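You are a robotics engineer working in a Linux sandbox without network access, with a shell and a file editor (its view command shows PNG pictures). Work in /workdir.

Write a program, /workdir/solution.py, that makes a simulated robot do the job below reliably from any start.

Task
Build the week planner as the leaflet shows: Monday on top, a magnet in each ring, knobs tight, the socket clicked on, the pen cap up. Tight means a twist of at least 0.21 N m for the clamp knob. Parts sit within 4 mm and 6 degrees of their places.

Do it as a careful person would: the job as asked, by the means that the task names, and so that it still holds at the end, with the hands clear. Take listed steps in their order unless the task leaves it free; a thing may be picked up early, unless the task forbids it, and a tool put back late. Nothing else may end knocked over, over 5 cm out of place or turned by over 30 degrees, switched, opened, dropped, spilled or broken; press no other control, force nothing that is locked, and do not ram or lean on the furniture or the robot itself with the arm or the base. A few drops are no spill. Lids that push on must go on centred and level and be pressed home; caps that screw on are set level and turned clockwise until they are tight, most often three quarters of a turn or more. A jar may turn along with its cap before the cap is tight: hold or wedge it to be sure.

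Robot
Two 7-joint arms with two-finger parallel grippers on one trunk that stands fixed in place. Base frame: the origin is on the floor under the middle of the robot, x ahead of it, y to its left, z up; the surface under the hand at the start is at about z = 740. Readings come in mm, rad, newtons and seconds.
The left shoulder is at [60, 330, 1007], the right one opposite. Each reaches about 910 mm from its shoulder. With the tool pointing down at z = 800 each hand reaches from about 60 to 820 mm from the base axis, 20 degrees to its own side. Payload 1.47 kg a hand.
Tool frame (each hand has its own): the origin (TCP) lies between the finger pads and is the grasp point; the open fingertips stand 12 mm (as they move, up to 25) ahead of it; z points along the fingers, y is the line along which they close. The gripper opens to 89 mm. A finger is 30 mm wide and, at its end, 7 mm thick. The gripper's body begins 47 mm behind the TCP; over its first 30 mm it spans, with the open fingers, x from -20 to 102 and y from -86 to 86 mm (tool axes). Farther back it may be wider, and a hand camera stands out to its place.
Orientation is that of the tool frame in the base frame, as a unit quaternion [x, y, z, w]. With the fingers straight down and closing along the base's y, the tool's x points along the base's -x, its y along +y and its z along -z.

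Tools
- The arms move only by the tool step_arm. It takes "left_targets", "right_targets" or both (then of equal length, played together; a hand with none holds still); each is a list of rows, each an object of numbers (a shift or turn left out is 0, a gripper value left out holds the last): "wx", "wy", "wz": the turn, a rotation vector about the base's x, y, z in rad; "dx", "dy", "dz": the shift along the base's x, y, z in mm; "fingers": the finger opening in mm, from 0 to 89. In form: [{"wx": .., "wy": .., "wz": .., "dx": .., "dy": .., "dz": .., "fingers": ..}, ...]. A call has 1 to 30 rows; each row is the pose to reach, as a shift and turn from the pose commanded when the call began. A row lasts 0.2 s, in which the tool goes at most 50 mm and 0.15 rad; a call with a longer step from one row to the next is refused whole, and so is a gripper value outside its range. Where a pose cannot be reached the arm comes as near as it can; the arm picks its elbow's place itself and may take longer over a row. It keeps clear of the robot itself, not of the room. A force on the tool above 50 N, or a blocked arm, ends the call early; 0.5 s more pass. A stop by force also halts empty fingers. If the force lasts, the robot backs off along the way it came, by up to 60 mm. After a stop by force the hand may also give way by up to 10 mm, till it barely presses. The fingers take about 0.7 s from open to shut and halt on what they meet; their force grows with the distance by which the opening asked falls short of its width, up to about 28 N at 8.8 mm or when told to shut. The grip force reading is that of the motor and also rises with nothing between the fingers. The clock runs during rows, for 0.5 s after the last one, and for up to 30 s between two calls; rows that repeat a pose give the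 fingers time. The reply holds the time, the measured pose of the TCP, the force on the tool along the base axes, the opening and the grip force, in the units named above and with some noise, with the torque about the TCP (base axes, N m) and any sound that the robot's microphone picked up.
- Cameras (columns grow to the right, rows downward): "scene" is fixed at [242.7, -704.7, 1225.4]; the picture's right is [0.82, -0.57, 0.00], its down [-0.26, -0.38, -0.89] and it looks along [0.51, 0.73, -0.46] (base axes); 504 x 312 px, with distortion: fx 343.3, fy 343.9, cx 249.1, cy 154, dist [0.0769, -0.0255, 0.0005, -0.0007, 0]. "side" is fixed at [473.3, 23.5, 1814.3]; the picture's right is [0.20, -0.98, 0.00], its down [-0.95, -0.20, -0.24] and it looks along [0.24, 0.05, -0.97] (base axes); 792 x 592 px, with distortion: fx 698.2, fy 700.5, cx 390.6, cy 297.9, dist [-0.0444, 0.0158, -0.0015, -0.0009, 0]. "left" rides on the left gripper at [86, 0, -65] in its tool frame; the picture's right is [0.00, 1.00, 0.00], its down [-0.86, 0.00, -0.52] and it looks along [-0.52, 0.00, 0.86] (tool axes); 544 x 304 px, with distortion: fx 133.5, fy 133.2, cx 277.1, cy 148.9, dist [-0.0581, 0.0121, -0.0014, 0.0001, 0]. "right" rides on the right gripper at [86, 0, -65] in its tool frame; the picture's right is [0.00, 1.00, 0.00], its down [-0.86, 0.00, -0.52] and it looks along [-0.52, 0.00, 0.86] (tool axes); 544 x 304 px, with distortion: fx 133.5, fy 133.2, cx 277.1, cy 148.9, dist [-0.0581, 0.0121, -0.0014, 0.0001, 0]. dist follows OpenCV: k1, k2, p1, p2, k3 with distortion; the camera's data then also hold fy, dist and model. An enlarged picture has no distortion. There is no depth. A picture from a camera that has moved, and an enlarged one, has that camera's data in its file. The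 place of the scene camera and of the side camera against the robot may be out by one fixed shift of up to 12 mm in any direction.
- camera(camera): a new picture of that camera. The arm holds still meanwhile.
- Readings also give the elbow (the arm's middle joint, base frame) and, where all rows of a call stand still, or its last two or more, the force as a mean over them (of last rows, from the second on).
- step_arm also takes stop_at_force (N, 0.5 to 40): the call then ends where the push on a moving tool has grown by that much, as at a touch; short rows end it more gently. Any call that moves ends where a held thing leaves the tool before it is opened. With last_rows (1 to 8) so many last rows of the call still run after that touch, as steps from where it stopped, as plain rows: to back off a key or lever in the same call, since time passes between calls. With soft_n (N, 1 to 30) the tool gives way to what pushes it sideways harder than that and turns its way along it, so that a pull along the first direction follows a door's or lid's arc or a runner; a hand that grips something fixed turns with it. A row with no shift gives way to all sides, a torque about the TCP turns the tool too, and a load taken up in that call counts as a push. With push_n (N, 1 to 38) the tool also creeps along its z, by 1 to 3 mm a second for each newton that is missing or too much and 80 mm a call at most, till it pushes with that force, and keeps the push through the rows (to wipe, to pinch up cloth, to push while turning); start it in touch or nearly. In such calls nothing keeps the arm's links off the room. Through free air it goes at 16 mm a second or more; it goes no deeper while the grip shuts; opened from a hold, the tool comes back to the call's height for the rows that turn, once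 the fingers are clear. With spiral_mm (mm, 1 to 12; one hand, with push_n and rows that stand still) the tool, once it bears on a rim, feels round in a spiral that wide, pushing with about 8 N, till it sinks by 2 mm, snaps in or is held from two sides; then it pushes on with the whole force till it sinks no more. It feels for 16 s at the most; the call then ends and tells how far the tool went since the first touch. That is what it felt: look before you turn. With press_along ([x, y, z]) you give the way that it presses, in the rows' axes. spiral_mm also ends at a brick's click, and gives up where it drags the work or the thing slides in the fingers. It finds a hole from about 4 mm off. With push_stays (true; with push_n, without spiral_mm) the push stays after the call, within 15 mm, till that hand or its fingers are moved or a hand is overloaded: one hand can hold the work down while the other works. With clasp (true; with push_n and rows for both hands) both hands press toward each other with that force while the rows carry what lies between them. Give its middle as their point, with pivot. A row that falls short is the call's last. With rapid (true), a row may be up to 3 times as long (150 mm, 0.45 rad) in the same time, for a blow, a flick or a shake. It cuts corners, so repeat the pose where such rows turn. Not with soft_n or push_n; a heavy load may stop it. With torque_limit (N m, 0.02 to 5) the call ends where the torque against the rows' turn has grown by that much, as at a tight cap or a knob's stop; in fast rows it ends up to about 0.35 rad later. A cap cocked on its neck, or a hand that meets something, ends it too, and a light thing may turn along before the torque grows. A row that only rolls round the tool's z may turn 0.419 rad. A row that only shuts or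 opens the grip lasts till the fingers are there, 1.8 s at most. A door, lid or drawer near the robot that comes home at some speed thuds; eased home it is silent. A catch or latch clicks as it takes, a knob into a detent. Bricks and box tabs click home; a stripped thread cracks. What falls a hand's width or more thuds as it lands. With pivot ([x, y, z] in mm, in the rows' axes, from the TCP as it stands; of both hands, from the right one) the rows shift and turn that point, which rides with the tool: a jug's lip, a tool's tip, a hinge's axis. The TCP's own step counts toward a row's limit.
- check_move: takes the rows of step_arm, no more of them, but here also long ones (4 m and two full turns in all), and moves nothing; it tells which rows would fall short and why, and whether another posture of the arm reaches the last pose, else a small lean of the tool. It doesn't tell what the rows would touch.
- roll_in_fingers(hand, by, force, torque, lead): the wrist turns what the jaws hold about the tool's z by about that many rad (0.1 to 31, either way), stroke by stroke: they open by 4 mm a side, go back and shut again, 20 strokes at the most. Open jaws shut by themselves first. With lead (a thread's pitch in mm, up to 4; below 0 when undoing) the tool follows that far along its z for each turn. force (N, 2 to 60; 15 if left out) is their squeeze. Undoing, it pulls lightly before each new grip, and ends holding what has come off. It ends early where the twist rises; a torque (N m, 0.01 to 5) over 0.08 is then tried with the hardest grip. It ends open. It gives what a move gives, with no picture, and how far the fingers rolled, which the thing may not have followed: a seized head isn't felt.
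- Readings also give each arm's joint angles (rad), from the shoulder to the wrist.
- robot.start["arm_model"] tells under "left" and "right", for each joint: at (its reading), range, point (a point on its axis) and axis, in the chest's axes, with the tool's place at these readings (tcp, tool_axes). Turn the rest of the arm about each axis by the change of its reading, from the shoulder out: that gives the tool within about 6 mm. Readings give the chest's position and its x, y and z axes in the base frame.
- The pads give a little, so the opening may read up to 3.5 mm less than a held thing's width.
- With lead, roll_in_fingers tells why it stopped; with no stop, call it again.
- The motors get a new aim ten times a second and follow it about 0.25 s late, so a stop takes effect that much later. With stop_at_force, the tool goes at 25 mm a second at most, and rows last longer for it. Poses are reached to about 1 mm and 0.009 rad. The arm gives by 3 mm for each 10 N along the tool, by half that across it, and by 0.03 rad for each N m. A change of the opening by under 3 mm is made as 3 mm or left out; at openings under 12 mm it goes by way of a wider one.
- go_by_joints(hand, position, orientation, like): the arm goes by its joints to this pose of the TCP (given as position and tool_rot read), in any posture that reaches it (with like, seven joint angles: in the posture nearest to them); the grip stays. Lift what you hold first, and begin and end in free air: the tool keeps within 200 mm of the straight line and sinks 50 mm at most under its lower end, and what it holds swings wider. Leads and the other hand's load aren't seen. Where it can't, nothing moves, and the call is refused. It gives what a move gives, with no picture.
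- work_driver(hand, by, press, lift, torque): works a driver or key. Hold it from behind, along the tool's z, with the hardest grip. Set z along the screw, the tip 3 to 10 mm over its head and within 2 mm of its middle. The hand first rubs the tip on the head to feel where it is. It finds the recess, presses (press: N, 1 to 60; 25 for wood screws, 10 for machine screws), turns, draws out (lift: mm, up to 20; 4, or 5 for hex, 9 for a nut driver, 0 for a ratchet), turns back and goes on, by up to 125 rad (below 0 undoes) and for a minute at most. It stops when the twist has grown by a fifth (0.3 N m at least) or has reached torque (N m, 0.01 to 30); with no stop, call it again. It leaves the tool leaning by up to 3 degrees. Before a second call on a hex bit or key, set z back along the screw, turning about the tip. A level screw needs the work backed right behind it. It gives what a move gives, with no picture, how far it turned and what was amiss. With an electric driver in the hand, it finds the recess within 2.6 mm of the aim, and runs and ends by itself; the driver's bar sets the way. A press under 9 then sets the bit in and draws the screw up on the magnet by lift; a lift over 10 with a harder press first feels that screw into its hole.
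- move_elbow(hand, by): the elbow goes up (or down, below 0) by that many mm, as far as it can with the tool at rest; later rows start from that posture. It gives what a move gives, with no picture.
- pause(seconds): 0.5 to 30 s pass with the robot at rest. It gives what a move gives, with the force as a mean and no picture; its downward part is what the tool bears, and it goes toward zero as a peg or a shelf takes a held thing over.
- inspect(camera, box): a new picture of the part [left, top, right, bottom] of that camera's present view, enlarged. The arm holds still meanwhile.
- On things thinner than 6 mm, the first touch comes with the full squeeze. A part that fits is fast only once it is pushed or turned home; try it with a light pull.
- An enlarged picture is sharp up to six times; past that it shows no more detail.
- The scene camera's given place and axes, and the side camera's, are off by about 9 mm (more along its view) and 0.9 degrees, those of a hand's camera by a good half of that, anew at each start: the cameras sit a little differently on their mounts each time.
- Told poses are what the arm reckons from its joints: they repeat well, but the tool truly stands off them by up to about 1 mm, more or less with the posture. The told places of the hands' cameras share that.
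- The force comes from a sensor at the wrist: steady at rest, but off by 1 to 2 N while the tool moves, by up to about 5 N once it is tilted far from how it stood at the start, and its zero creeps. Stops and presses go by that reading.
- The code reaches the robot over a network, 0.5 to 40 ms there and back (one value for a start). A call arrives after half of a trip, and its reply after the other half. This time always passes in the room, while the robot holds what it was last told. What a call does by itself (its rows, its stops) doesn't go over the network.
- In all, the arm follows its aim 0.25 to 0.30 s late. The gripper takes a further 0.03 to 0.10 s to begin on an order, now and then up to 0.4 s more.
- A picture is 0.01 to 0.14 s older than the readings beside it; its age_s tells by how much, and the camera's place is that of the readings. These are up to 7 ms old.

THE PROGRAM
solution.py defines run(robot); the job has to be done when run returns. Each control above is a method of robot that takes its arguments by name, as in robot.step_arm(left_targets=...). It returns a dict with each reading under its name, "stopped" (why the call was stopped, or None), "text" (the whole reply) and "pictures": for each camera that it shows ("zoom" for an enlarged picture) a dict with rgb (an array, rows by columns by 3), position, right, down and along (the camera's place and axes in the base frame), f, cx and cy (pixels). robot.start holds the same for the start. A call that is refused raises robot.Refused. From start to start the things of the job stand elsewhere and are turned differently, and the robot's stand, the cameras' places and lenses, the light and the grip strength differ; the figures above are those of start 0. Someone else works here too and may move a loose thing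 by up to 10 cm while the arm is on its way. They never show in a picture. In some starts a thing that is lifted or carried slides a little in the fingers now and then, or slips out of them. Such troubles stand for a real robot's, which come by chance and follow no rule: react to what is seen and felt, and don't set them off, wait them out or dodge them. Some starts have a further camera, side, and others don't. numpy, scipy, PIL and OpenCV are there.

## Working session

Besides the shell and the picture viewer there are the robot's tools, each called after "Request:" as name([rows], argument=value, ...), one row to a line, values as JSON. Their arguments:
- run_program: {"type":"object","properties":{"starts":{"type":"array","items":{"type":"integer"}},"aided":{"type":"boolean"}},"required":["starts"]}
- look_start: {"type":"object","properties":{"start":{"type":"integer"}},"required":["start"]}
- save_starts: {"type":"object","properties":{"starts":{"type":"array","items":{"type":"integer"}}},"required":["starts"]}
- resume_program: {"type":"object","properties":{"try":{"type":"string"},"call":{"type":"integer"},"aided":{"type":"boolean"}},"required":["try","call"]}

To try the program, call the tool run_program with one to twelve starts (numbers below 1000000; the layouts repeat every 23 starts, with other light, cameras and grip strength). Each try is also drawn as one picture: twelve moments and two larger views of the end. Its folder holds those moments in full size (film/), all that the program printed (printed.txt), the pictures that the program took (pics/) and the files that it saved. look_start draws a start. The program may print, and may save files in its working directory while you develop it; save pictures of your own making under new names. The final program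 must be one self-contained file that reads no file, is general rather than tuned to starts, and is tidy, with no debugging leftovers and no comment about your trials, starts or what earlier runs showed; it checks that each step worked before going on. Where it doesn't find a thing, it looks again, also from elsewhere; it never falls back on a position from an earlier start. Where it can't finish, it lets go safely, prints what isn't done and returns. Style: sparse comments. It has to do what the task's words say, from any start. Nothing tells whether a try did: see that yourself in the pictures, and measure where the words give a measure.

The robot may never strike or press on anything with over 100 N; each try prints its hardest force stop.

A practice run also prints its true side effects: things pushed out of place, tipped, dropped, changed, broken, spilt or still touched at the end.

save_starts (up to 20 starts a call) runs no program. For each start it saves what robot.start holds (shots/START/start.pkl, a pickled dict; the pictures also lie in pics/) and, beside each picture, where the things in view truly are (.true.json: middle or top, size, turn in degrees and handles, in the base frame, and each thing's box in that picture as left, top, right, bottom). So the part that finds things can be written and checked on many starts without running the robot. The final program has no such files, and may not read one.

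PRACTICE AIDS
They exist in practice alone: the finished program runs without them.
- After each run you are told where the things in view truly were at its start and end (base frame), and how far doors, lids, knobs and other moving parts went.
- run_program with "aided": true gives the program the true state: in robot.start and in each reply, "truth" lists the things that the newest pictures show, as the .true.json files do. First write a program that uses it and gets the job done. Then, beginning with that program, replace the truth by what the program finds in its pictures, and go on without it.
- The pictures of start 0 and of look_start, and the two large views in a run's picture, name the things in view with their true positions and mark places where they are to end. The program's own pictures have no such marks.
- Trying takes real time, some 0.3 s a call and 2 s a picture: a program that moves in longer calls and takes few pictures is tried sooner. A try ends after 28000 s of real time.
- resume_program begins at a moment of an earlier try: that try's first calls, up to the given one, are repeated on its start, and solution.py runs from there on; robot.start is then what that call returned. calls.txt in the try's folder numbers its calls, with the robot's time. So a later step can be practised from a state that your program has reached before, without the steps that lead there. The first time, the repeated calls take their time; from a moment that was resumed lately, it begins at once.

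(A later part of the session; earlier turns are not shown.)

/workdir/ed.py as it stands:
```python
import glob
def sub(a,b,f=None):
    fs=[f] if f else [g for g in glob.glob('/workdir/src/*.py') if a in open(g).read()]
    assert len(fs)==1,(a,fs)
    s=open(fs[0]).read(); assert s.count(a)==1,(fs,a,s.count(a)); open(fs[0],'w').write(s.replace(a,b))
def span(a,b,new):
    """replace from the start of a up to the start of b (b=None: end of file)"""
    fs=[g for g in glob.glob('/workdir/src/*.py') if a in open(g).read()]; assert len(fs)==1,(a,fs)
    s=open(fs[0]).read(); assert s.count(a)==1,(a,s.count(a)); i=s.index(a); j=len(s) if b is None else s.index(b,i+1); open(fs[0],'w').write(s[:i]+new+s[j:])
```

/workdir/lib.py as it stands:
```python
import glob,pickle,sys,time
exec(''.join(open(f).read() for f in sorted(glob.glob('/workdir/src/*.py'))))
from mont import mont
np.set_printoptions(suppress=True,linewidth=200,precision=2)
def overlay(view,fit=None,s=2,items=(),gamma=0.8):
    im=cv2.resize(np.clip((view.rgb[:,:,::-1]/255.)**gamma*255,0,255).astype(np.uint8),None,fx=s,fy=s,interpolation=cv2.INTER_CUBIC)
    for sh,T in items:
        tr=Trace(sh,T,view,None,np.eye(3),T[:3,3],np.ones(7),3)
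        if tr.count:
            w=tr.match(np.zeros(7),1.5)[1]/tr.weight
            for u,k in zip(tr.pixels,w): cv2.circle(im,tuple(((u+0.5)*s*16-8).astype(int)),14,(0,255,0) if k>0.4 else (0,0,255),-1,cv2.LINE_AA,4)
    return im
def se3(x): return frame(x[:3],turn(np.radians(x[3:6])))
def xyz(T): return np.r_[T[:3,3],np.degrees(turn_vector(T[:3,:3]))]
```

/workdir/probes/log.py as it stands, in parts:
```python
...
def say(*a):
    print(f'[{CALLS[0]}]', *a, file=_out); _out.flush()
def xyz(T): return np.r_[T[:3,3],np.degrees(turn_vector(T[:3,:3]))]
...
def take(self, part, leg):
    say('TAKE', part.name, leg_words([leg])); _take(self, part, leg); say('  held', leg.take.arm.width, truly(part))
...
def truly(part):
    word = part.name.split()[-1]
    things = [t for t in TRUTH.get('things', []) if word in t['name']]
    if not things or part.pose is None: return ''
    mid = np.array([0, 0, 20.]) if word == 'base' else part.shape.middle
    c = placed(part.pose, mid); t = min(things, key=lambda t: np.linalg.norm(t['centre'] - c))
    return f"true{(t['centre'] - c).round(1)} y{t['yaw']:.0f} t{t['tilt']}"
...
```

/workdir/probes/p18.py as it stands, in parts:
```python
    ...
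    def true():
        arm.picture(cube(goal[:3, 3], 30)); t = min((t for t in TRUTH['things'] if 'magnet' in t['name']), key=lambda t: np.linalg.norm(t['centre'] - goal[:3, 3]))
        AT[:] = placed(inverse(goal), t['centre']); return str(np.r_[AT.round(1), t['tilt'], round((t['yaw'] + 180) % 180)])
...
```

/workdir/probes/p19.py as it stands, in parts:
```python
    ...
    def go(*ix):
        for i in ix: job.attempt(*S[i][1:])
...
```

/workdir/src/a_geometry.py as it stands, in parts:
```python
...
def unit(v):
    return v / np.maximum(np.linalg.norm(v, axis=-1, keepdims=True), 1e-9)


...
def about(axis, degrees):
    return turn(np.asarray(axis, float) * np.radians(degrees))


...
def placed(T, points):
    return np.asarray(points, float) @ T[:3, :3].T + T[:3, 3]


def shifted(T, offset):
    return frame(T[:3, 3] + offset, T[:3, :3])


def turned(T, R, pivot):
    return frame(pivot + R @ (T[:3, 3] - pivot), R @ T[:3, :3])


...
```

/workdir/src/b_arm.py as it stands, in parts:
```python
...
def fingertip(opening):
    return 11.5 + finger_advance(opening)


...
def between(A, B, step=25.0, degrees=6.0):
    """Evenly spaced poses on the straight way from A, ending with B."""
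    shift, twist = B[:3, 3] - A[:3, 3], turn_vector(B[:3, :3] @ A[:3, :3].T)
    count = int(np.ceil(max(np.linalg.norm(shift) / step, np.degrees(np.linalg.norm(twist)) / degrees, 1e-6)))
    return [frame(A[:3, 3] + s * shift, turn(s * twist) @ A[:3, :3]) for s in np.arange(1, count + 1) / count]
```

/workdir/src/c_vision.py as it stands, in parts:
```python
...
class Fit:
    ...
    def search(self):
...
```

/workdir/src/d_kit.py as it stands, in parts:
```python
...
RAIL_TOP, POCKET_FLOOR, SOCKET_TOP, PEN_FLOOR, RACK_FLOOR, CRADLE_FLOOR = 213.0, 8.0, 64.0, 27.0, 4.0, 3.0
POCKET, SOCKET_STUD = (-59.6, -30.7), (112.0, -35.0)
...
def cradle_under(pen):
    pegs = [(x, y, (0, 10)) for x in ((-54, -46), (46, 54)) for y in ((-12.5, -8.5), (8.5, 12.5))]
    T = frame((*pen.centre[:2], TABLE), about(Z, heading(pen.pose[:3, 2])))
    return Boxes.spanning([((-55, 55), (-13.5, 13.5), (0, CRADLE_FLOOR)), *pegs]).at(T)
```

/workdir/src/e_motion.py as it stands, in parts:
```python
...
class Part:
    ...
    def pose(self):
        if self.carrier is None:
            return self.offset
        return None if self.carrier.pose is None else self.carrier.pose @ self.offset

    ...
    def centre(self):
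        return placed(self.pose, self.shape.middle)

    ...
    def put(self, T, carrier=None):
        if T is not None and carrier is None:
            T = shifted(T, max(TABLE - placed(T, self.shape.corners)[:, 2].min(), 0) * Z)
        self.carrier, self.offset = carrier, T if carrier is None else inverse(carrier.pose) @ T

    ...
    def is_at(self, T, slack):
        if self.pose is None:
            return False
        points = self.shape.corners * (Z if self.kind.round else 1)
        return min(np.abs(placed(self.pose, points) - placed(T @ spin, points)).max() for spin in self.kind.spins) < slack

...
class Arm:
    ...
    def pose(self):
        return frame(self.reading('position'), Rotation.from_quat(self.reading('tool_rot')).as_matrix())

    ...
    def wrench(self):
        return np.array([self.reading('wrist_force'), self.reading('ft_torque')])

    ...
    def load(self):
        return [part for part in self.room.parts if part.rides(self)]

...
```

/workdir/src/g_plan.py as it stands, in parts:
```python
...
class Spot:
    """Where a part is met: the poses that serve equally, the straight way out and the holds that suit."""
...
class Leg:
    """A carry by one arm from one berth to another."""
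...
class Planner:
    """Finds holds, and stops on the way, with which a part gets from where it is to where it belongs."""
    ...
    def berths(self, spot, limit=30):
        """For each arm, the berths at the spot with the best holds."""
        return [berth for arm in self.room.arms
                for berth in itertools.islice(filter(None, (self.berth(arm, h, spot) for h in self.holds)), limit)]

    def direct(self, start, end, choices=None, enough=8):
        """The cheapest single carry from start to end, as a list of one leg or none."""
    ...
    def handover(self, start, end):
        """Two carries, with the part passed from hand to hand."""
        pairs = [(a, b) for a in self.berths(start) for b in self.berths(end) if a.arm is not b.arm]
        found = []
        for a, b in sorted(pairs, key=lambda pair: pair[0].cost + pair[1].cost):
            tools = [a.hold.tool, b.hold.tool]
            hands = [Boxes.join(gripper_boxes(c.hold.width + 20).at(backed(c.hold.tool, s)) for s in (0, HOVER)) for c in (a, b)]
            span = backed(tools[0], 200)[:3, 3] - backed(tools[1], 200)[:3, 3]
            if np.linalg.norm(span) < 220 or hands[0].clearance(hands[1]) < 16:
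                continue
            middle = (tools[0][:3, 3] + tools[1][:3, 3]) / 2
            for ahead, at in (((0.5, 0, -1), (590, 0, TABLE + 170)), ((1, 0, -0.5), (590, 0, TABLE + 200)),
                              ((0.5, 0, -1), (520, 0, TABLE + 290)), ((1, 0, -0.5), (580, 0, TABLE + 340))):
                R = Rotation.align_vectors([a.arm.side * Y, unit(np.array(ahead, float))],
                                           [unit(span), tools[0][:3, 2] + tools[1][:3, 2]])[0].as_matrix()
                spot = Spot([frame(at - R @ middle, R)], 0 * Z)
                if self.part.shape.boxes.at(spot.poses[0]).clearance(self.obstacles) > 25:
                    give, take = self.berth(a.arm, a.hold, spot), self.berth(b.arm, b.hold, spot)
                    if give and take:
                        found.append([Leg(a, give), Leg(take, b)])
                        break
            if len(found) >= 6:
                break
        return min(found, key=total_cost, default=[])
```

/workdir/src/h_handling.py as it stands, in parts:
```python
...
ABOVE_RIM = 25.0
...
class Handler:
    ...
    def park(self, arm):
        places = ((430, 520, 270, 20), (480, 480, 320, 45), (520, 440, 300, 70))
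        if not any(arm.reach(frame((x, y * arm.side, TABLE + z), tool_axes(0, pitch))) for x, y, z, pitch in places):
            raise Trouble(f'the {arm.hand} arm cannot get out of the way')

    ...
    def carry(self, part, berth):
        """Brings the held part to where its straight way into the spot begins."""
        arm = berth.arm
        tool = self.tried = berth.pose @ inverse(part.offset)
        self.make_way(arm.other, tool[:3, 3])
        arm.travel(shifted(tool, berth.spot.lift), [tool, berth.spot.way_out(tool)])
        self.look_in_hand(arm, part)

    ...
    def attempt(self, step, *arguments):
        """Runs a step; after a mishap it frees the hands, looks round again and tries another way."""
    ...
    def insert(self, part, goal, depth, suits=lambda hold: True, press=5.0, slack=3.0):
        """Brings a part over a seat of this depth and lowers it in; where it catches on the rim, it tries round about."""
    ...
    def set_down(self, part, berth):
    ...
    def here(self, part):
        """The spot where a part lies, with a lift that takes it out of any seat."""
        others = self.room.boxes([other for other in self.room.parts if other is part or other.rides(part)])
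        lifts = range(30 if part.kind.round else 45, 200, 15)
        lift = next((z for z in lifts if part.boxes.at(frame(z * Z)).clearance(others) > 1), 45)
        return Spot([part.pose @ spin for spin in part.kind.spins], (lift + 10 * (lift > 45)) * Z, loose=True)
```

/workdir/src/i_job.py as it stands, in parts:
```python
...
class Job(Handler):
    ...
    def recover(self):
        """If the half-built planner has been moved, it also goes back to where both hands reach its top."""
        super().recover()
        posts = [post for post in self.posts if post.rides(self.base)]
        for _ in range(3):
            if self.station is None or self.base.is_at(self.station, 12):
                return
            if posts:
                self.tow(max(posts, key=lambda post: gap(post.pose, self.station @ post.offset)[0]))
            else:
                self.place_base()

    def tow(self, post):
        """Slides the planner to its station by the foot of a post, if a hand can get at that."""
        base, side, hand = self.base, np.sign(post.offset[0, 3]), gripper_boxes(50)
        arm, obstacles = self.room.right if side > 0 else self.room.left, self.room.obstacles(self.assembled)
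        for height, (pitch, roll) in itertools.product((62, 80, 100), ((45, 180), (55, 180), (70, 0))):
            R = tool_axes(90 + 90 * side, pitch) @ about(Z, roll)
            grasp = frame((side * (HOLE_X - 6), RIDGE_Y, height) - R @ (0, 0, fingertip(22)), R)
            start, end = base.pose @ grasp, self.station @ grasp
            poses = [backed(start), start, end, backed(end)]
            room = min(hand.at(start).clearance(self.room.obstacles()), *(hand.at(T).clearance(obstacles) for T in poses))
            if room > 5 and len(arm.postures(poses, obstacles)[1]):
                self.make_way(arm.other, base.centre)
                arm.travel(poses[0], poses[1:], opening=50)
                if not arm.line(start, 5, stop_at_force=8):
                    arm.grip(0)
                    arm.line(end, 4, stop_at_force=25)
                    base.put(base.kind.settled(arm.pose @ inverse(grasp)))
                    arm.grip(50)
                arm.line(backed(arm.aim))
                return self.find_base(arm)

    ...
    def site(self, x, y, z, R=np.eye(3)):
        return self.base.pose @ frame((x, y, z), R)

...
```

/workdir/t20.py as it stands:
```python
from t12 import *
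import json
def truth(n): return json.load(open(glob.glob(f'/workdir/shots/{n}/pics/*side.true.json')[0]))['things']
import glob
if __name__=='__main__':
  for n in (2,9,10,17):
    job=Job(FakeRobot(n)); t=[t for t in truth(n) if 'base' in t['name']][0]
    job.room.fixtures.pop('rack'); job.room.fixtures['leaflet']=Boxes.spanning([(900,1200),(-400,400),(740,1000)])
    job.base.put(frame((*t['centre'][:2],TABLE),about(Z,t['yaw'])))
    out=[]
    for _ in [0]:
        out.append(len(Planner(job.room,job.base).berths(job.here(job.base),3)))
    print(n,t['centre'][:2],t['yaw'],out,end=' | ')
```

```bash
cd /workdir && sed -n 1,20p src/b_arm.py; cat src/e_motion.py
```

```text
# ---------------------------------------------------------------- the arms

class Trouble(Exception):
    """A step did not go as planned, and may be tried again."""


class DeadEnd(Exception):
    """A step has failed for good."""


def finger_advance(opening):
    return np.sqrt(55 ** 2 - (opening / 2 - 9) ** 2) - 42.04


def fingertip(opening):
    return 11.5 + finger_advance(opening)




def effort(q, other):
    change = q - other
    whirl = np.maximum(np.abs(change[..., 4] + change[..., 6]) - 3, 0)
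    return 0.7 * np.linalg.norm(change * JOINT_WEIGHTS, axis=-1) + 0.3 * whirl


def joint_line(q, other, step=0.035):
    return np.linspace(q, other, 2 + int(np.sum(np.abs(other - q) * JOINT_WEIGHTS) / step))


class Part:
    """A thing with a shape, lying loose or riding on a hand or on another part."""

    def __init__(self, name, kind):
        self.name, self.kind, self.shape = name, kind, kind.shape
        self.carrier = self.offset = self.hold = self.looks = None

    @property
    def pose(self):
        if self.carrier is None:
            return self.offset
        return None if self.carrier.pose is None else self.carrier.pose @ self.offset

    @property
    def centre(self):
        return placed(self.pose, self.shape.middle)

    @property
    def boxes(self):
        return self.shape.boxes.at(self.pose)

    def put(self, T, carrier=None):
        if T is not None and carrier is None:
            T = shifted(T, max(TABLE - placed(T, self.shape.corners)[:, 2].min(), 0) * Z)
        self.carrier, self.offset = carrier, T if carrier is None else inverse(carrier.pose) @ T

    def regrip(self, T):
        """Notes that the part sits otherwise in the fingers."""
        self.put(T, self.carrier)
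        self.hold = Hold(inverse(self.offset), self.hold.width, 0)

    def check_held(self):
        if not self.hold.fits(self.carrier.width):
            self.put(None)
            raise Trouble(f'the {self.name} has slipped out')

    def is_at(self, T, slack):
        if self.pose is None:
            return False
        points = self.shape.corners * (Z if self.kind.round else 1)
        return min(np.abs(placed(self.pose, points) - placed(T @ spin, points)).max() for spin in self.kind.spins) < slack

    def rides(self, carrier):
        return self.carrier is carrier or isinstance(self.carrier, Part) and self.carrier.rides(carrier)


class Room:
    """The robot's latest readings and everything known to stand around it."""

    def __init__(self, robot):
        self.robot, self.readings = robot, dict(robot.start)
        self.parts, self.setbacks, self.snaps, self.random = [], [], 0, np.random.default_rng(0)
        self.fixtures = {'table': Boxes.spanning([(470, 1500), (-900, 900), (TABLE - 60, TABLE)]),
                         'trunk': Boxes.spanning([(-120, 130), (-210, 210), (300, 1150)]),
                         'leaflet': Boxes.spanning([(820, 1200), (-400, 400), (TABLE, TABLE + 320)]),
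                         'rack': Boxes.spanning([(490, 950), (-600, 600), (TABLE, TABLE + 50)]),
                         'cradle': Boxes.join([])}
        self.arms = self.left, self.right = Arm(self, 'left'), Arm(self, 'right')

    def call(self, control, **arguments):
        try:
            reply = getattr(self.robot, control)(**arguments)
        except self.robot.Refused as refusal:
            raise Trouble(f'{control} was refused: {refusal}')
        self.readings.update(reply)
        self.snaps += any(line.startswith('heard') and 'snap' in line for line in reply['text'].splitlines())
        return reply

    def boxes(self, skip=()):
        return Boxes.join(part.boxes for part in self.parts if part.pose is not None and part not in skip)

    def obstacles(self, skip=()):
        return Boxes.join([*self.fixtures.values(), self.boxes(skip)])

    def clutter(self, skip=()):
        """What stands on the table."""
        return Boxes.join([self.fixtures[name] for name in ('leaflet', 'rack', 'cradle')] + [self.boxes(skip)])


class Arm:
    def __init__(self, room, hand):
        start = room.robot.start
        self.room, self.hand, self.side = room, hand, 1 if hand == 'left' else -1
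        self.chain = Chain(start['arm_model'][hand], frame(start['chest position'], np.transpose(start['chest axes'])))
        self.lens = lens = start['pictures'][hand]
        axes = Rotation.from_matrix(np.c_[lens['right'], lens['down'], lens['along']]).as_matrix()
        self.mount = inverse(self.pose) @ frame(lens['position'], axes)
        self.white, self.aim = np.ones(3), self.pose

    def reading(self, name):
        return np.array(self.room.readings[f'{self.hand}_{name}'], float)

    @property
    def pose(self):
        return frame(self.reading('position'), Rotation.from_quat(self.reading('tool_rot')).as_matrix())

    @property
    def joints(self):
        return self.reading('joint angles')

    @property
    def width(self):
        return float(np.clip(self.reading('grip_width'), 0, 89))

    @property
    def wrench(self):
        return np.array([self.reading('wrist_force'), self.reading('ft_torque')])

    @property
    def other(self):
        return self.room.right if self is self.room.left else self.room.left

    @property
    def load(self):
        return [part for part in self.room.parts if part.rides(self)]

    def hand_boxes(self, opening=None):
        """The gripper and what it holds, in the tool frame."""
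        held = [part.shape.boxes.at(inverse(self.pose) @ part.pose) for part in self.load]
        return Boxes.join([gripper_boxes(self.width if opening is None else opening)] + held)

    def body(self):
        centres, radii = self.chain.spheres(self.chain.forward(self.joints)[3])
        links = Boxes(centres[0], np.tile(np.eye(3), (len(radii), 1, 1)), np.outer(radii, [0.9] * 3))
        return Boxes.join([links, gripper_boxes(self.width).at(self.pose)])

    def obstacles(self):
        return Boxes.join([self.room.obstacles(self.load), self.other.body()])

    def link_room(self, q, obstacles):
        centres, radii = self.chain.spheres(self.chain.forward(q)[3])
        return (obstacles.distances(centres.reshape(-1, 3)).min(0).reshape(len(centres), -1) - radii)[:, 1:].min(1)

    def postures(self, poses, obstacles, count=40):
        """Postures at the first pose from which the tool can run on through the others, and their costs."""
        q = self.chain.postures(poses[0])
        if not len(q):
            return q, np.zeros(0)
        order = np.argsort(self.chain.discomfort(q))[:1 + len(q) * 3 // 4]
        way = [T for A, B in zip(poses, poses[1:]) for T in between(A, B, 35)]
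        trail, good = self.chain.follow(q[order[::1 + len(order) // count]], poses[:1] + way)
        flat, shape = trail.reshape(-1, 7), trail.shape[:2]
        good &= self.link_room(flat, obstacles).reshape(shape).min(1) > 8
        good &= self.chain.agility(flat).reshape(shape).min(1) > (0.045 if way else 0)
        return trail[good, 0], self.chain.discomfort(flat).reshape(shape).max(1)[good]

    def path_check(self, goal):
        """A test of whether a close row of postures keeps the arm clear on its way to the goal."""
        obstacles, hand, ends = self.obstacles(), self.hand_boxes(), self.chain.forward([self.joints, goal])[0]
        slack = [min(hand.at(T).clearance(obstacles), MARGIN) - 4 for T in ends]
        ceiling = max(ends[:, 2, 3].max() + 80, TABLE + 380)
        edge = min(ends[:, 0, 3].min() - 30, 420 if self.load else 300)
        link_room = min(self.link_room(self.joints, obstacles)[0], 15) - 10

        def clear(q):
            poses = self.chain.forward(q)[0]
            at = poses[:, :3, 3]
            if at[:, 2].max() > ceiling or at[:, 0].min() < edge or self.link_room(q, obstacles).min() < link_room:
                return False
            need = np.min([s + 0.2 * np.linalg.norm(at - T[:3, 3], axis=1) for s, T in zip(slack, ends)], 0)
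            return all(hand.at(poses[i]).clearance(obstacles) >= min(need[i], MARGIN)
                       for i in np.argsort(np.arange(len(q)) % 7))

        return clear

    def low_route(self, goal):
        """A path on which the joints turn evenly while the load keeps low and over the table, in case it slips."""
        start, clear, random = self.joints, self.path_check(goal), self.room.random
        ends = self.chain.forward([start, goal])[0]
        (A, B), twist, tracks = np.c_[ends[:, :3, 3], [0, 1]], gap(*ends)[1], []
        rolls = self.load[0].kind.round
        for stray in np.linspace(0, 1, 400):
            stops = A + (B - A) * np.sort(random.uniform(size=(2, 3)), 0)[:, [0, 0, 1, 2]]
            stops[:, :3] += stray * random.uniform((-190, -130, 0), (130, 130, 260 * stray), (2, 3))
            tracks.append(np.vstack([A, stops, B]))

        def exposure(track):
            steps, (x, _, z, _) = np.diff(track, axis=0), np.linspace(track[:-1], track[1:], 4).T
            scatter = np.maximum((0.8 if rolls else 0.3) * (z - TABLE), 25)
            harm = np.exp((TABLE_EDGE - x) / scatter) + (not rolls) * np.exp((x - OUT_OF_REACH) / scatter) + (z - TABLE) / 600
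            return harm.mean(1) @ np.maximum(np.linalg.norm(steps[:, :3], axis=1) / PACE[0], steps[:, 3] * twist / PACE[1])

        paces = np.r_[[1 / 20] * 3, len(joint_line(start, goal))]
        for track in sorted(tracks, key=exposure):
            track = np.vstack([np.linspace(a, b, 2 + int(np.linalg.norm((b - a) * paces))) for a, b in zip(track, track[1:])])
            q = self.chain.nudged(start + track[:, 3:] * (goal - start), track[:, :3])
            if self.chain.margins(q[1:]).min() > 0 and np.abs(np.diff(q, axis=0)).max() < 0.15 and clear(q):
                return q
        return None

    def route(self, goal):
        """Postures to pass by straight lines in joint space, found by growing a tree of moves from either end."""
        start, clear, random = self.joints, self.path_check(goal), self.room.random
        if clear(joint_line(start, goal)):
            return [start, goal]
        ends, trees = self.chain.forward([start, goal])[0], [[[start]], [[goal]]]
        for attempt in range(400):
            mine, theirs = trees[attempt % 2], trees[1 - attempt % 2]
            aim = start + (goal - start) * random.uniform(size=7) + random.normal(size=7) * (0.15 + attempt / 600)
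            if attempt < 60:
                end, across = ends[attempt % 2], (ends[1 - attempt % 2] - ends[attempt % 2])[:3, 3]
                offset = random.normal(size=3) * 30 + Z * (40 + 12 * (attempt % 20))
                offset += attempt // 20 * random.uniform(0, 0.6) * across
                aim = self.chain.follow(mine[0], between(end, shifted(end, offset), 60))[0][0, -1]
            aim = np.clip(aim, *self.chain.limits.T)
            branch = min(mine, key=lambda path: effort(path[-1], aim))
            if not clear(joint_line(branch[-1], aim)):
                continue
            mine.append(branch + [aim])
            for other in sorted(theirs, key=lambda path: effort(path[-1], aim))[:3]:
                if clear(joint_line(aim, other[-1])):
                    path, stops = (mine[-1] + other[::-1])[::-1 if attempt % 2 else 1], [0]
                    while stops[-1] < len(path) - 1:
                        stops.append(next(j for j in range(len(path) - 1, stops[-1], -1)
                                          if j == stops[-1] + 1 or clear(joint_line(path[stops[-1]], path[j]))))
                    return [path[i] for i in stops]
        return None

    def travel(self, T, *arguments, **options):
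        if not self.reach(T, *arguments, **options):
            raise Trouble(f'the {self.hand} arm has no way to {T[:3, 3].round()}')

    def reach(self, T, then=(), like=None, opening=None, avoid=()):
        """Goes to T through free air, in a posture fit for the straight moves that follow; tells whether it could."""
        if opening is not None and opening < self.width and self.hand_boxes().at(T).clearance(self.obstacles()) < 10:
            self.grip(opening)
        if self.hand_boxes().at(T).clearance(self.obstacles()) < 0:
            return False
        goals, costs = self.postures([T, *then], Boxes.join([self.obstacles(), *avoid]))
        goals = goals[np.argsort(costs + effort(goals, self.joints if like is None else like))]
        routes, move = ((self.low_route, self.route), self.glide) if self.load else ((self.route,), self.swing)
        for route, goal in itertools.product(routes, goals[::1 + len(goals) // 4]):
            path = route(goal)
            if path is not None and move(path, T):
                self.rows([T], opening)
                return True
        return False

    def swing(self, path, T):
        """Runs through the postures in hops; tells whether the robot took them all."""
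        hops = [q for a, b in zip(path, path[1:])
                for q in np.linspace(a, b, 2 + int(np.max(np.abs(b - a) * JOINT_WEIGHTS) / 0.8))[1:]]
        return all(map(self.hop, hops, [*self.chain.forward(hops)[0][:-1], T]))

    def glide(self, path, T):
        """Carries a load gently: the tool follows the path in rows, and hops only set the posture right."""
        way = np.vstack([joint_line(a, b, 0.01) for a, b in zip(path, path[1:])])
        poses = self.chain.forward(way)[0]
        paces = np.cumsum([0] + [max(np.divide(gap(A, B), PACE)) for A, B in zip(poses, poses[1:])])
        marks = np.searchsorted(paces, np.linspace(0, paces[-1], 2 + int(paces[-1]))[1:-1])
        way, poses = np.vstack([way[marks], path[-1]]), [*poses[marks], T]
        obstacles = self.obstacles()
        while poses:
            trail = self.chain.follow([self.joints], poses[:30])[0][0]
            near = np.max(np.abs(trail - way[:30]) * JOINT_WEIGHTS, 1) < 0.25
            safe = (self.chain.agility(trail) > 0.07) & (self.chain.margins(trail) > 0) & (self.link_room(trail, obstacles) > 5)
            count = int(np.cumprod(near & safe).sum())
            if count and self.rows(poses[:count]):
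                raise Trouble(f'the {self.hand} arm was stopped on its way')
            count = count or min(2, len(poses))
            if not self.hop(way[count - 1], poses[count - 1]):
                return False
            way, poses = way[count:], poses[count:]
        return True

    def hop(self, q, T):
        try:
            reply = self.room.call('go_by_joints', hand=self.hand, position=T[:3, 3].tolist(), like=q.tolist(),
                                   orientation=Rotation.from_matrix(T[:3, :3]).as_quat().tolist())
        except Trouble:
            return False
        self.aim = self.pose if reply['stopped'] else T
        if reply['stopped']:
            raise Trouble(f'the {self.hand} arm was stopped on its way')
        return True

    def rows(self, poses, opening=None, **options):
        rows = []
        for T in poses:
            shift, twist = (T - self.aim)[:3, 3].round(1), turn_vector(T[:3, :3] @ self.aim[:3, :3].T).round(3)
            rows.append(dict(zip(('dx', 'dy', 'dz', 'wx', 'wy', 'wz'), np.r_[shift, twist].tolist())))
            if opening is not None:
                rows[-1]['fingers'] = float(opening)
        stopped = self.room.call('step_arm', **{f'{self.hand}_targets': rows}, **options)['stopped']
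        self.aim = self.pose if stopped else frame(self.aim[:3, 3] + shift, turn(twist) @ self.aim[:3, :3])
        return stopped

    def line(self, T, step=25.0, **options):
        """Moves straight to T; tells why it stopped short, if it did."""
        while True:
            poses = between(self.aim, T, step)
            stopped = self.rows(poses[:30], **options)
            if stopped or len(poses) <= 30:
                return stopped

    def shift(self, offset, step=25.0, **options):
        return self.line(shifted(self.aim, offset), step, **options)

    def weigh(self):
        """The force and torque on the wrist at rest."""
        self.rows([self.aim])
        return self.wrench

    def grip(self, opening):
        self.rows([self.aim] * 2, opening)

    def picture(self, points=None, least=91):
        """An enlarged picture of the region round the points; without points, of the whole view."""
        camera, lens = self.pose @ self.mount, self.lens
        size = np.array(lens['rgb'].shape[1::-1], float)
        low, high = np.zeros(2), size
        if points is not None:
            local = placed(inverse(camera), points)
            flat = local[:, :2] / np.maximum(local[:, 2:], 10)
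            r2 = np.minimum(np.sum(flat ** 2, 1, keepdims=True), 5)
            pixels = flat * (1 + lens['dist'][0] * r2 + lens['dist'][1] * r2 ** 2) * lens['f'] + [lens['cx'], lens['cy']]
            low, high = np.clip(pixels.min(0), 0, size), np.clip(pixels.max(0), 0, size)
            span = size * np.clip(np.max((high - low + 8) / size), least / size[0], 1)
            low = np.clip((low + high - span) / 2, 0, size - span)
            high = low + span
        picture = self.room.call('inspect', camera=self.hand, box=np.r_[low, high].tolist())['pictures']['zoom']
        return View(picture, camera, self.white).block(Boxes.join([gripper_boxes(self.width).at(self.pose), self.other.body()]))

    def calibrate(self):
        """Finds how the camera really sits from pictures of the hand's own fingers over bare table."""
        shots = []
        for opening in (22, 55, 89):
            self.grip(opening)
            corners = [(x, y, 10) for x in (-35, 22) for y in (-64, 64)]
            shots.append((finger_outline(self.width), self.picture(placed(self.pose, corners))))
        for sigma in ((4, 4, 7, 0.6, 0.6, 0.6), (1, 1, 1.5, 0.4, 0.4, 0.4)):
            for _, view in shots:
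                view.pose, view.blockers = self.mount, Boxes.join([])
            fit = Fit(shots, np.eye(4), sigma, axes=self.mount[:3, :3], pivot=self.mount[:3, 3])
            self.mount = inverse(fit.pose) @ self.mount
        return fit.score

    def sees_from(self, T, points, screens):
        """The share of the points that the camera would see with the tool at T."""
        camera = T @ self.mount
        local = placed(inverse(camera), points)
        within = np.all(np.abs(local[:, :2]) < local[:, 2:] * [1.5, 1.0], 1)
        return np.mean(within & ~Boxes.join([screens, gripper_boxes(89).at(T).only(np.arange(13))]).hide(points, camera[:3, 3], 0))
```

```bash
cd /workdir && cp -r src bak/src_17a && cat > tmp/e1.py <<'EOF'
from ed import *
sub("(-13.5, 13.5), (0, CRADLE_FLOOR)), *pegs]", "(-13.5, 13.5), (0, CRADLE_FLOOR + 1.5)), *pegs]")
sub("[unit(span), tools[0][:3, 2] + tools[1][:3, 2]])[0].as_matrix()", "[unit(span), pointing])[0].as_matrix()")
sub("            middle = (tools[0][:3, 3] + tools[1][:3, 3]) / 2\n", "            middle = (tools[0][:3, 3] + tools[1][:3, 3]) / 2\n            pointing = tools[0][:3, 2] + tools[1][:3, 2] - 0.01 * tools[0][:3, 0]\n")
sub("            start, end = base.pose @ grasp, self.station @ grasp\n", "            start = base.pose @ grasp\n            end = between(start, self.station @ grasp, 50)[0]\n")
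sub("        for _ in range(3):\n            if self.station is None or self.base.is_at(self.station, 12):", "        for slack in range(12, 24, 2):\n            if self.station is None or self.base.is_at(self.station, slack):")
sub('"""Slides the planner to its station by the foot of a post, if a hand can get at that."""', '"""Slides the planner toward its station by the foot of a post, if a hand can get at that."""')
EOF
python3 -c "import sys; sys.path.insert(0,'.'); exec(open('tmp/e1.py').read())"; grep -n -A8 "^def between" src/a_geometry.py; cat probes/log.py | cut -c1-200 | head -150
```

```text
import pickle, os, time, traceback
LOG = []
_out = open('dev.txt', 'w')
np.set_printoptions(suppress=True, linewidth=200, precision=2, legacy='1.25')
CALLS = [0]
def say(*a):
    print(f'[{CALLS[0]}]', *a, file=_out); _out.flush()
def xyz(T): return np.r_[T[:3,3],np.degrees(turn_vector(T[:3,:3]))]
_call = Room.call
def call(self, control, **k):
    try: r = _call(self, control, **k)
    except Trouble as e:
        say('REFUSED', control, {a: np.round(b, 2) for a, b in k.items() if a in ('position', 'like')}, self.readings.get(k.get('hand', 'left') + '_joint angles'), str(e)[:200]); CALLS[0] += 1; raise
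    CALLS[0] += 1
    if r.get('truth') and control == 'inspect': TRUTH['things'] = r['truth']['things'] if isinstance(r['truth'], dict) else r['truth']
    extra = [l for l in r['text'].split('\n') if not l.startswith(('t:', 'left_', 'right_', 'chest', 'left joints', 'right joints')) and 'joints allow' not in l and 'stops so far' not in l] if control
    if (r.get('stopped') or extra) and not (len(extra) == 1 and 'as much as was asked' in extra[0]): say('  ~', control, ' | '.join(extra).replace('the force on the tool changed by as much as was aske
    return r
Room.call = call
_picture = Arm.picture
def picture(self, points=None, least=91):
    v = _picture(self, points, least); v.index = len(LOG)
    if len(LOG) > 20: settle(LOG[-20])
    LOG.append(dict(rgb=cv2.imencode('.jpg', np.ascontiguousarray(v.rgb), [cv2.IMWRITE_JPEG_QUALITY, 97, cv2.IMWRITE_JPEG_SAMPLING_FACTOR, cv2.IMWRITE_JPEG_SAMPLING_FACTOR_444])[1].tobytes(), f=v.f, c
    return v
Arm.picture = picture
_sighting = Sighting.__init__
def sighting(self, kind, guess, views, sigma, *a, **k):
    _sighting(self, kind, guess, views, sigma, *a, **k)
    if not QUIET[0]:
        name = NAMES.get(id(kind))
        for v in views: LOG[v.index]['fits'].append((name, guess, self.pose, sigma, a))
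        say('  see', name, [v.index for v in views], 'q %.2f s %.2f n %d mm %.2f' % (self.quality, self.fit.score, self.fit.count, self.mismatch), 'd', placed(self.pose, kind.shape.middle) - placed(gu
Sighting.__init__ = sighting
QUIET, NAMES, TAG = [False], {}, ['']
_identify = Handler.identify
def identify(self, former, views):
    QUIET[0] = True; t0 = time.time()
    lost = [p for p in former if p.pose is None]
    try: return _identify(self, former, views)
    finally:
        QUIET[0] = False
        say('found', views[0].index, views[-1].index, round(time.time() - t0, 1), '; '.join(f'{p.name[:4]} ' + ('MISSING' if p.pose is None else str(p.centre.round().astype(int))) for p in lost))
Handler.identify = identify
_examine = Handler.examine
def examine(self, part):
    a, t0 = part.pose, time.time(); FALLEN.clear(); _examine(self, part)
    for s in FALLEN:
        for v in s.views: LOG[v.index]['fits'].append((NAMES.get(id(part.kind)), a, s.pose, None, ()))
        was = part.pose; part.put(s.pose)
        say('EXAMINE', part.name, was is not None, part.centre.round(), 'up', part.pose[2, :3].round(2), 'moved', np.round(gap(a, part.pose)), 'q', [round(s.quality, 2)], [v.index for v in s.views], t
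FALLEN, _fallen = [], fallen_sighting
def fallen_sighting(*a): FALLEN.append(_fallen(*a)); return FALLEN[-1]
Handler.examine = examine
_gone = Handler.gone
def gone(self, part, views):
    QUIET[0] = True
    try: return _gone(self, part, views)
    finally: QUIET[0] = False
Handler.gone = gone
def traced(cls, name, show):
    f = getattr(cls, name)
    def g(self, *a, **k):
        t0 = time.time(); r = f(self, *a, **k); say(name, show(self, r, *a), '%.1fs' % (time.time() - t0)); return r
    setattr(cls, name, g)
def pose_words(T):
    z = T[:3, 2]; return f'{T[:3,3].round().astype(int)} z{z.round(2)} x{T[:3,0].round(1)}'
def leg_words(legs): return ' + '.join(f'{l.take.arm.hand} c{l.cost:.1f} h{l.take.hold.tool[:3,3].round()} o{l.take.opening} {pose_words(l.take.pose @ l.take.grasp)} -> {pose_words(l.leave.pose @ l.le
traced(Planner, 'relay', lambda s, r, *a: s.part.name + ' ' + leg_words(r)); traced(Planner, 'handover', lambda s, r, *a: s.part.name + ' ' + leg_words(r))
_take = Handler.take
def take(self, part, leg):
    say('TAKE', part.name, leg_words([leg])); _take(self, part, leg); say('  held', leg.take.arm.width, truly(part))
Handler.take = take
TRUTH = {}
def truly(part):
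    word = part.name.split()[-1]
    things = [t for t in TRUTH.get('things', []) if word in t['name']]
    if not things or part.pose is None: return ''
    mid = np.array([0, 0, 20.]) if word == 'base' else part.shape.middle
    c = placed(part.pose, mid); t = min(things, key=lambda t: np.linalg.norm(t['centre'] - c))
    return f"true{(t['centre'] - c).round(1)} y{t['yaw']:.0f} t{t['tilt']}"
_lower = Handler.lower
def lower(part, goal, *a, **k):
    arm = part.carrier; _line = arm.line; rec = []
    def line(T, *a, **k):
        s = _line(T, *a, **k); rec.append((xyz(inverse(goal) @ part.pose), arm.wrench)); return s
    arm.line = line
    try: return _lower(part, goal, *a, **k)
    finally:
        del arm.line
        rest = rec[0][1]; W = np.array([(w - rest).ravel() for _, w in rec[1:]])
        say('  lower end', rec[-1][0].round(1), 'F', W[-1].round(1), 'steps', len(rec), 'maxlat %.1f maxT %.2f' % (np.abs(W[:, :2]).max(), np.abs(W[:, 3:]).max()), 'Fz', ' '.join('%.0f:%.0f' % (p[2], 
Handler.lower = staticmethod(lower)
_line_up = Handler.line_up
def line_up(self, part, seat):
    r = _line_up(self, part, seat); say('  lined', r, truly(part), 'base', truly(self.base)); return r
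Handler.line_up = line_up
_confirm = Handler.confirm
def confirm(self, arm, part):
    try: return _confirm(self, arm, part)
    finally: say('  CONFIRM', part.name, truly(part), 'base', truly(self.base))
Handler.confirm = confirm
_fit = Fit.__init__
def fit(self, shots, guess, sigma, *a, **k):
    _fit(self, shots, guess, sigma, *a, **k)
    if shots[0][0].spacing == 2.5:
        v = shots[0][1]; c = k.get('pivot'); c = guess[:3, 3] if c is None else c
        LOG[v.index]['built'] = ({k: x for k, x in vars(shots[0][0]).items() if k not in ('boxes', 'rows')}, self.pose)
        say('  site', v.index, 'q %.2f n %d' % (self.score, self.count), 'd', placed(self.pose @ inverse(guess), c) - c, np.degrees(turn_vector(self.pose[:3,:3] @ guess[:3,:3].T)), 'eye', v.eye.round(
Fit.__init__ = fit
_trouble = Trouble.__init__
def trouble(self, *a): _trouble(self, *a); say('TROUBLE', str(self)[:150])
Trouble.__init__ = trouble
def settle(p):
    v = p.pop('view', None)
    if v: p['blockers'] = vars(v.blockers); p['pose2'] = v.pose; p['shade'] = v.shade
def save():
    for p in LOG: settle(p)
    pickle.dump(LOG, open('log.pkl', 'wb'))
def cube(c, r): return np.array(c) + r * np.array(list(itertools.product((-1, 1), repeat=3)))
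def plain(job, v):
    if isinstance(v, Part): return ('@part', job.room.parts.index(v))
    if isinstance(v, Arm): return ('@arm', v.hand)
    if isinstance(v, Boxes): return ('@boxes', vars(v))
    if isinstance(v, Hold): return ('@hold', vars(v))
    if isinstance(v, dict): return {k: plain(job, x) for k, x in v.items()}
    if isinstance(v, list): return [plain(job, x) for x in v]
    return v
def live(job, v):
    if isinstance(v, tuple) and len(v) == 2 and isinstance(v[0], str) and v[0][0] == '@':
        return job.room.parts[v[1]] if v[0] == '@part' else getattr(job.room, v[1]) if v[0] == '@arm' else Hold(**v[1]) if v[0] == '@hold' else Boxes(**v[1])
    if isinstance(v, dict): return {k: live(job, x) for k, x in v.items()}
    if isinstance(v, list): return [live(job, x) for x in v]
    return v
def state(job):
    drop = ('room', 'robot', 'kind', 'shape', 'chain', 'lens', 'readings', 'arms', 'steps', 'attempt')
    return [(o, {k: v for k, v in vars(o).items() if k not in drop}) for o in [job, job.room, *job.room.arms, *job.room.parts]]
def checkpoint(job, name):
    st = {k: v for k, v in START[0].items() if k != 'truth'}; st['pictures'] = {h: dict(st['pictures'][h], rgb=np.zeros(st['pictures'][h]['rgb'].shape[:2] + (0,))) for h in ('left', 'right')}
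    pickle.dump((CALLS[0], st, {k: v for k, v in job.room.readings.items() if k not in ('pictures', 'truth')}, [plain(job, d) for o, d in state(job)]), open(f'ck_{CALLS[0]}.pkl', 'wb'))
    pass
START, T0 = [None], time.time()
def make_job(robot, resume=None):
    if resume:
        CALLS[0], st, readings, states = pickle.load(open(f'/workdir/runs/{resume[0]}/ck_{resume[1]}.pkl', 'rb'))
        class Shim:
            start = st
            def __getattr__(s, n): return getattr(robot, n)
```

```bash
cd /workdir && grep -n -A7 "^def between" src/*.py; sed -n 150,200p probes/log.py | cut -c1-220; cat > probes/p30.py <<'EOF'

_grip30 = Arm.grip
def loud(self, o): _grip30(self, o); say('  grip', o, self.width, self.pose[:3,3], self.wrench[0])
def pen_probe(job, go):
    go(0); Arm.grip = loud; pen = job.pen; keep = job.room.fixtures['cradle']
    spot = job.here(pen); berths = sorted(Planner(job.room, pen).berths(spot), key=lambda b: b.cost + b.hold.cost)
    say('BERTHS', len(berths), [(b.arm.hand, round(float(b.hold.cost), 2), round(float(np.degrees(np.arccos(-(b.pose @ b.grasp)[2, 2]))))) for b in berths[:12]])
    for b in (berths[0], berths[min(3, len(berths) - 1)]):
        try:
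            job.take(pen, Leg(b, b)); job.carry(pen, b); job.set_down(pen, b); pen.put(shifted(pen.pose, 3 * Z))
        except Trouble: pass
def tow_probe(job, go, d, yaw, upto):
    go(*range(upto)); home = job.station; was = job.base.pose
    _tow = Job.tow
    def tow(self, post):
        try: _tow(self, post)
        finally: say('TOWED', xyz(self.base.pose), 'goal', xyz(self.station), truly(self.base))
    Job.tow = tow
    job.station = turned(shifted(home, np.r_[d, 0]), about(Z, yaw), home[:3, 3]); job.attempt(job.recover)
    say('NOW BACK'); job.station = home; job.park(job.room.left); job.park(job.room.right); job.base.put(was); go(upto)
def probe(job, go, N):
    if N == 4005: tow_probe(job, go, (80, 0), 0, 6)
    else: pen_probe(job, go)
EOF
python3 - <<'EOF'
import json,glob
for s in range(23):
    f=glob.glob(f'/workdir/shots/{s}/pics/*scene.true.json') or glob.glob(f'/workdir/shots/{s}/*.true.json')
    if not f: print(s,'none'); continue
    t=json.load(open(f[0])); t=t['things'] if isinstance(t,dict) else t
    print(s,[(x['centre'],x['yaw']) for x in t if x['name'].endswith('pen')],end='; ')
EOF
```

```text
src/b_arm.py:156:def between(A, B, step=25.0, degrees=6.0):
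src/b_arm.py-157-    """Evenly spaced poses on the straight way from A, ending with B."""
src/b_arm.py-158-    shift, twist = B[:3, 3] - A[:3, 3], turn_vector(B[:3, :3] @ A[:3, :3].T)
src/b_arm.py-159-    count = int(np.ceil(max(np.linalg.norm(shift) / step, np.degrees(np.linalg.norm(twist)) / degrees, 1e-6)))
src/b_arm.py-160-    return [frame(A[:3, 3] + s * shift, turn(s * twist) @ A[:3, :3]) for s in np.arange(1, count + 1) / count]
            def __getattr__(s, n): return getattr(robot, n)
        job = Job(Shim()); START[0] = st
        job.room.readings.update(readings); job.room.readings.update(robot.start)
        for (o, _), d in zip(state(job), states): vars(o).update(live(job, d))
    else:
        job = Job(robot); START[0] = robot.start
    NAMES.update({id(p.kind): i for i, p in enumerate(job.room.parts)}); NAMES.update({id(p.kind): p.name.split()[-1] if 'strip' not in p.name else p.kind.colour for p in job.room.parts})
    return job
src_run = run
def run(robot):
    try: main(robot)
    except Exception: say('CRASH', ' | '.join(l.strip() for l in traceback.format_exc().split('\n') if '~~' not in l and '^^' not in l)[-700:]); print('crash')
    finally: save()
0 [([825.0, 320.0, 751.0], -180.0)]; 1 [([825.0, 320.0, 751.0], -180.0)]; 2 [([825.0, 320.0, 751.0], -180.0)]; 3 [([825.0, 320.0, 751.0], -180.0)]; 4 [([825.0, 320.0, 751.0], -180.0)]; 5 [([825.0, 320.0, 751.0], -180.0)]; 6 [([825.0, 320.0, 751.0], -180.0)]; 7 [([825.0, 320.0, 751.0], -180.0)]; 8 [([825.0, 320.0, 751.0], -180.0)]; 9 [([825.0, 320.0, 751.0], -180.0)]; 10 [([825.0, 320.0, 751.0], -180.0)]; 11 [([825.0, 320.0, 751.0], -180.0)]; 12 [([825.0, 320.0, 751.0], -180.0)]; 13 [([825.0, 320.0, 751.0], -180.0)]; 14 [([825.0, 320.0, 751.0], -180.0)]; 15 [([825.0, 320.0, 751.0], -180.0)]; 16 [([825.0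, 320.0, 751.0], -180.0)]; 17 [([825.0, 320.0, 751.0], -180.0)]; 18 [([825.0, 320.0, 751.0], -180.0)]; 19 [([825.0, 320.0, 751.0], -180.0)]; 20 [([825.0, 320.0, 751.0], -180.0)]; 21 [([825.0, 320.0, 751.0], -180.0)]; 22 [([825.0, 320.0, 751.0], -180.0)]; 
```

```bash
cd /workdir && ls runs/076_start13/ck_* | tr '\n' ' ' | tail -c 300; cat > t70.py <<'EOF'
import sys,glob,re
from dry import *
for run in sys.argv[1:]:
    m=re.search(r'\[(\d+)\] STEP 23', open(f'runs/{run}/dev.txt').read())
    if not m: continue
    job=load(run,int(m.group(1))); pen=job.pen
    for extra in (0,1):
        if extra: job.room.fixtures['cradle']=cradle_under(pen)
        goal=job.site(*SOCKET_STUD, PEN_FLOOR); depth=SOCKET_TOP-PEN_FLOOR
        spot=Spot([goal@s for s in pen.kind.spins],(depth+ABOVE_RIM)*Z)
        legs=Planner(job.room,pen).direct(job.here(pen),spot)
        for l in legs:
            T=l.take.pose@l.take.grasp
            low=min(placed(T,np.array([(x,y,fingertip(o)) for x in (-16,16) for o in (16,22,27) for y in (-13.5,13.5)]))[:,2])
            print(run,extra,l.take.arm.hand,round(l.cost,1),T[:3,3].round(1),T[:3,2].round(2),'open',l.take.opening,'low',round(low,1), 'pen',pen.centre.round(1))
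        if not legs: print(run,extra,'no direct')
EOF
python3 t70.py 076_start13 076_start1 076_start5 076_start4008 076_start4010 076_start4011 076_start4013 076_start4016 076_start4017 076_start4018 2>&1 | tail -24
```

```text
6_start13/ck_383.pkl runs/076_start13/ck_438.pkl runs/076_start13/ck_491.pkl runs/076_start13/ck_540.pkl runs/076_start13/ck_589.pkl runs/076_start13/ck_648.pkl runs/076_start13/ck_723.pkl runs/076_start13/ck_729.pkl runs/076_start13/ck_738.pkl runs/076_start13/ck_860.pkl runs/076_start13/ck_90.pkl 076_start13 0 left 8.6 [816.4 303.1 773.3] [ 0.26 -0.   -0.97] open 36 low 746.2 pen [822.6 318.2 750.7]
076_start13 1 left 8.6 [816.4 303.1 773.3] [ 0.26 -0.   -0.97] open 36 low 746.2 pen [822.6 318.2 750.7]
076_start1 0 left 9.8 [819.6 319.5 772.1] [ 0.26  0.01 -0.97] open 21 low 745.0 pen [825.3 319.7 750.9]
076_start1 1 left 10.0 [819.2 319.5 773.6] [ 0.26  0.01 -0.97] open 36 low 746.5 pen [825.3 319.7 750.9]
076_start5 0 left 8.2 [824.6 305.8 772.1] [ 0.26  0.   -0.97] open 21 low 745.0 pen [830.2 320.9 750.9]
076_start5 1 left 10.4 [824.1 320.7 773.6] [ 0.26  0.   -0.97] open 36 low 746.5 pen [830.2 320.9 750.9]
076_start4008 0 left 8.5 [817.6 320.  772.2] [ 0.26  0.   -0.97] open 21 low 745.0 pen [823.3 320.1 751. ]
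076_start4008 1 left 8.6 [817.2 320.  773.6] [ 0.26  0.   -0.97] open 36 low 746.5 pen [823.3 320.1 751. ]
076_start4010 0 left 8.8 [819.7 321.7 773. ] [ 0.26  0.   -0.97] open 36 low 745.9 pen [825.8 321.9 750.3]
076_start4010 1 left 8.8 [819.7 321.7 773. ] [ 0.26  0.   -0.97] open 36 low 745.9 pen [825.8 321.9 750.3]
076_start4011 0 left 8.1 [818.9 305.  773.4] [ 0.26  0.   -0.97] open 36 low 746.3 pen [824.9 320.2 750.8]
076_start4011 1 left 8.1 [818.9 305.  773.4] [ 0.26  0.   -0.97] open 36 low 746.3 pen [824.9 320.2 750.8]
076_start4013 0 left 10.0 [819.3 321.  773.4] [ 0.26  0.   -0.97] open 36 low 746.3 pen [825.4 321.1 750.8]
076_start4013 1 left 10.0 [819.3 321.  773.4] [ 0.26  0.   -0.97] open 36 low 746.3 pen [825.4 321.1 750.8]
076_start4016 0 left 8.8 [819.8 304.9 773.3] [ 0.26 -0.   -0.97] open 36 low 746.2 pen [825.9 320.  750.6]
076_start4016 1 left 8.8 [819.8 304.9 773.3] [ 0.26 -0.   -0.97] open 36 low 746.2 pen [825.9 320.  750.6]
076_start4017 0 left 9.5 [820.9 319.6 772.2] [ 0.26  0.   -0.97] open 21 low 745.1 pen [826.6 319.7 751. ]
076_start4017 1 left 9.6 [820.5 319.6 773.6] [ 0.26  0.   -0.97] open 36 low 746.5 pen [826.6 319.7 751. ]
076_start4018 0 left 8.3 [819.6 319.4 773.3] [ 0.26  0.   -0.97] open 36 low 746.2 pen [825.6 319.5 750.7]
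076_start4018 1 left 8.3 [819.6 319.4 773.3] [ 0.26  0.   -0.97] open 36 low 746.2 pen [825.6 319.5 750.7]
```

```bash
cd /workdir && grep -n -A12 "^class Hold" src/*.py; for r in runs/07[56]_start*; do echo -n "$r: "; grep -A12 "TAKE pen" $r/dev.txt | grep held | cut -c1-70 | tr '\n' ';'; echo -n " posts "; grep -A8 "TAKE post" $r/dev.txt | grep held | awk '{printf "%s ",$3}'; echo; done; sed -n 1895,1902p runs/076_start13/calls.txt | cut -c1-250; ls runs/076_start13 | head -50 | grep -v ck_
```

```text
src/d_kit.py:12:class Hold:
src/d_kit.py-13-    """A way to pinch a part: the tool's pose in the part's frame, and the width between the pads.
src/d_kit.py-14-
src/d_kit.py-15-    A loose part may also be met with the tool leaning, as the closing fingers then turn it into line.
src/d_kit.py-16-    """
src/d_kit.py-17-
src/d_kit.py-18-    def __init__(self, tool, width, cost, leans=()):
src/d_kit.py-19-        self.tool, self.width, self.cost, self.leans = tool, width, cost, leans
src/d_kit.py-20-
src/d_kit.py-21-    def fits(self, opening):
src/d_kit.py-22-        return opening > max(self.width - 4.5, 2)
src/d_kit.py-23-
src/d_kit.py-24-
runs/075_start0: [2075]   held 15.6 true[-0.5 -2.3  0.7] y-178 t90; posts 22.0 22.0 22.0 
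runs/075_start1: [1909]   held 15.6 true[ 0.1 -0.7  1.4] y-176 t90; posts 22.1 22.1 22.1 
runs/075_start12: [1365]   held 15.7 true[-0.9 -2.4  1. ] y174 t90; posts 22.1 22.1 22.1 
runs/075_start13:  posts 22.0 22.0 22.0 
runs/075_start2000: [1423]   held 15.6 true[ 0.4 -1.9  1. ] y-177 t90; posts 22.1 22.1 22.1 
runs/075_start2005: [1370]   held 15.5 true[0.2 0.3 1.2] y-174 t90; posts 21.8 21.8 21.8 
runs/075_start2018: [1525]   held 15.6 true[-1.1 -2.4  1.7] y-168 t90; posts 22.1 22.1 22.1 
runs/075_start2020: [1483]   held 15.6 true[-0.6 -1.4  1.9] y-172 t90; posts 22.0 22.0 22.0 
runs/075_start3000: [1341]   held 15.6 true[ 0.6 -1.9  0.4] y-7 t90; posts 22.0 22.0 22.0 
runs/075_start3010: [1476]   held 15.7 true[-0.1 -1.2  1.4] y180 t90; posts 22.0 22.0 22.0 
runs/075_start3015: [1665]   held 15.5 true[ 0.  -0.2  0.1] y-170 t90; posts 22.1 22.1 22.1 
runs/075_start5: [490]   held 15.7 true[ 1.1  2.2 -1.2] y-180 t90; posts 22.1 22.1 22.1 
runs/076_start1: [3646]   held 15.6 true[-0.1  0.1  0.5] y180 t90; posts 22.1 22.1 22.1 
runs/076_start13:  posts 22.0 22.0 22.0 
runs/076_start4005:  posts 21.8 21.8 21.8 
runs/076_start4008: [1473]   held 15.6 true[0.7 1.7 0.8] y180 t90; posts 22.0 22.0 22.0 
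runs/076_start4009:  posts 22.1 22.1 22.1 
runs/076_start4010: [2271]   held 15.6 true[-0.2 -0.5  0.3] y-179 t90; posts 22.0 22.0 22.0 
runs/076_start4011: [1539]   held 15.6 true[ 0.3 -1.  -0.4] y0 t90; posts 22.0 22.0 22.0 
runs/076_start4013: [2314]   held 15.7 true[-0.1 -2.2 -0.9] y-179 t90; posts 22.0 22.0 22.0 
runs/076_start4016: [1627]   held 15.5 true[ 0.1 -1.5  0.5] y178 t90; posts 22.0 22.0 22.0 
runs/076_start4017: [1314]   held 15.7 true[-0.5  2.  -0.5] y-179 t90; posts 22.1 22.1 22.1 
runs/076_start4018: [1271]   held 15.5 true[-0.3  0.9  0.1] y-167 t90; posts 22.0 22.0 22.0 
runs/076_start5: [1512]   held 15.7 true[ 0.9  0.3 -1.8] y-176 t90; posts 22.1 22.1 22.1 
1895 2293.8 s inspect
1896 2295.0 s step_arm
1897 2297.0 s step_arm
1898 2302.7 s step_arm
1899 2304.2 s step_arm
1900 2305.5 s step_arm
1901 2307.0 s go_by_joints
1902 2308.7 s go_by_joints
calls.txt
dev.txt
film
film.png
log.pkl
pics
printed.txt
solution.py
```

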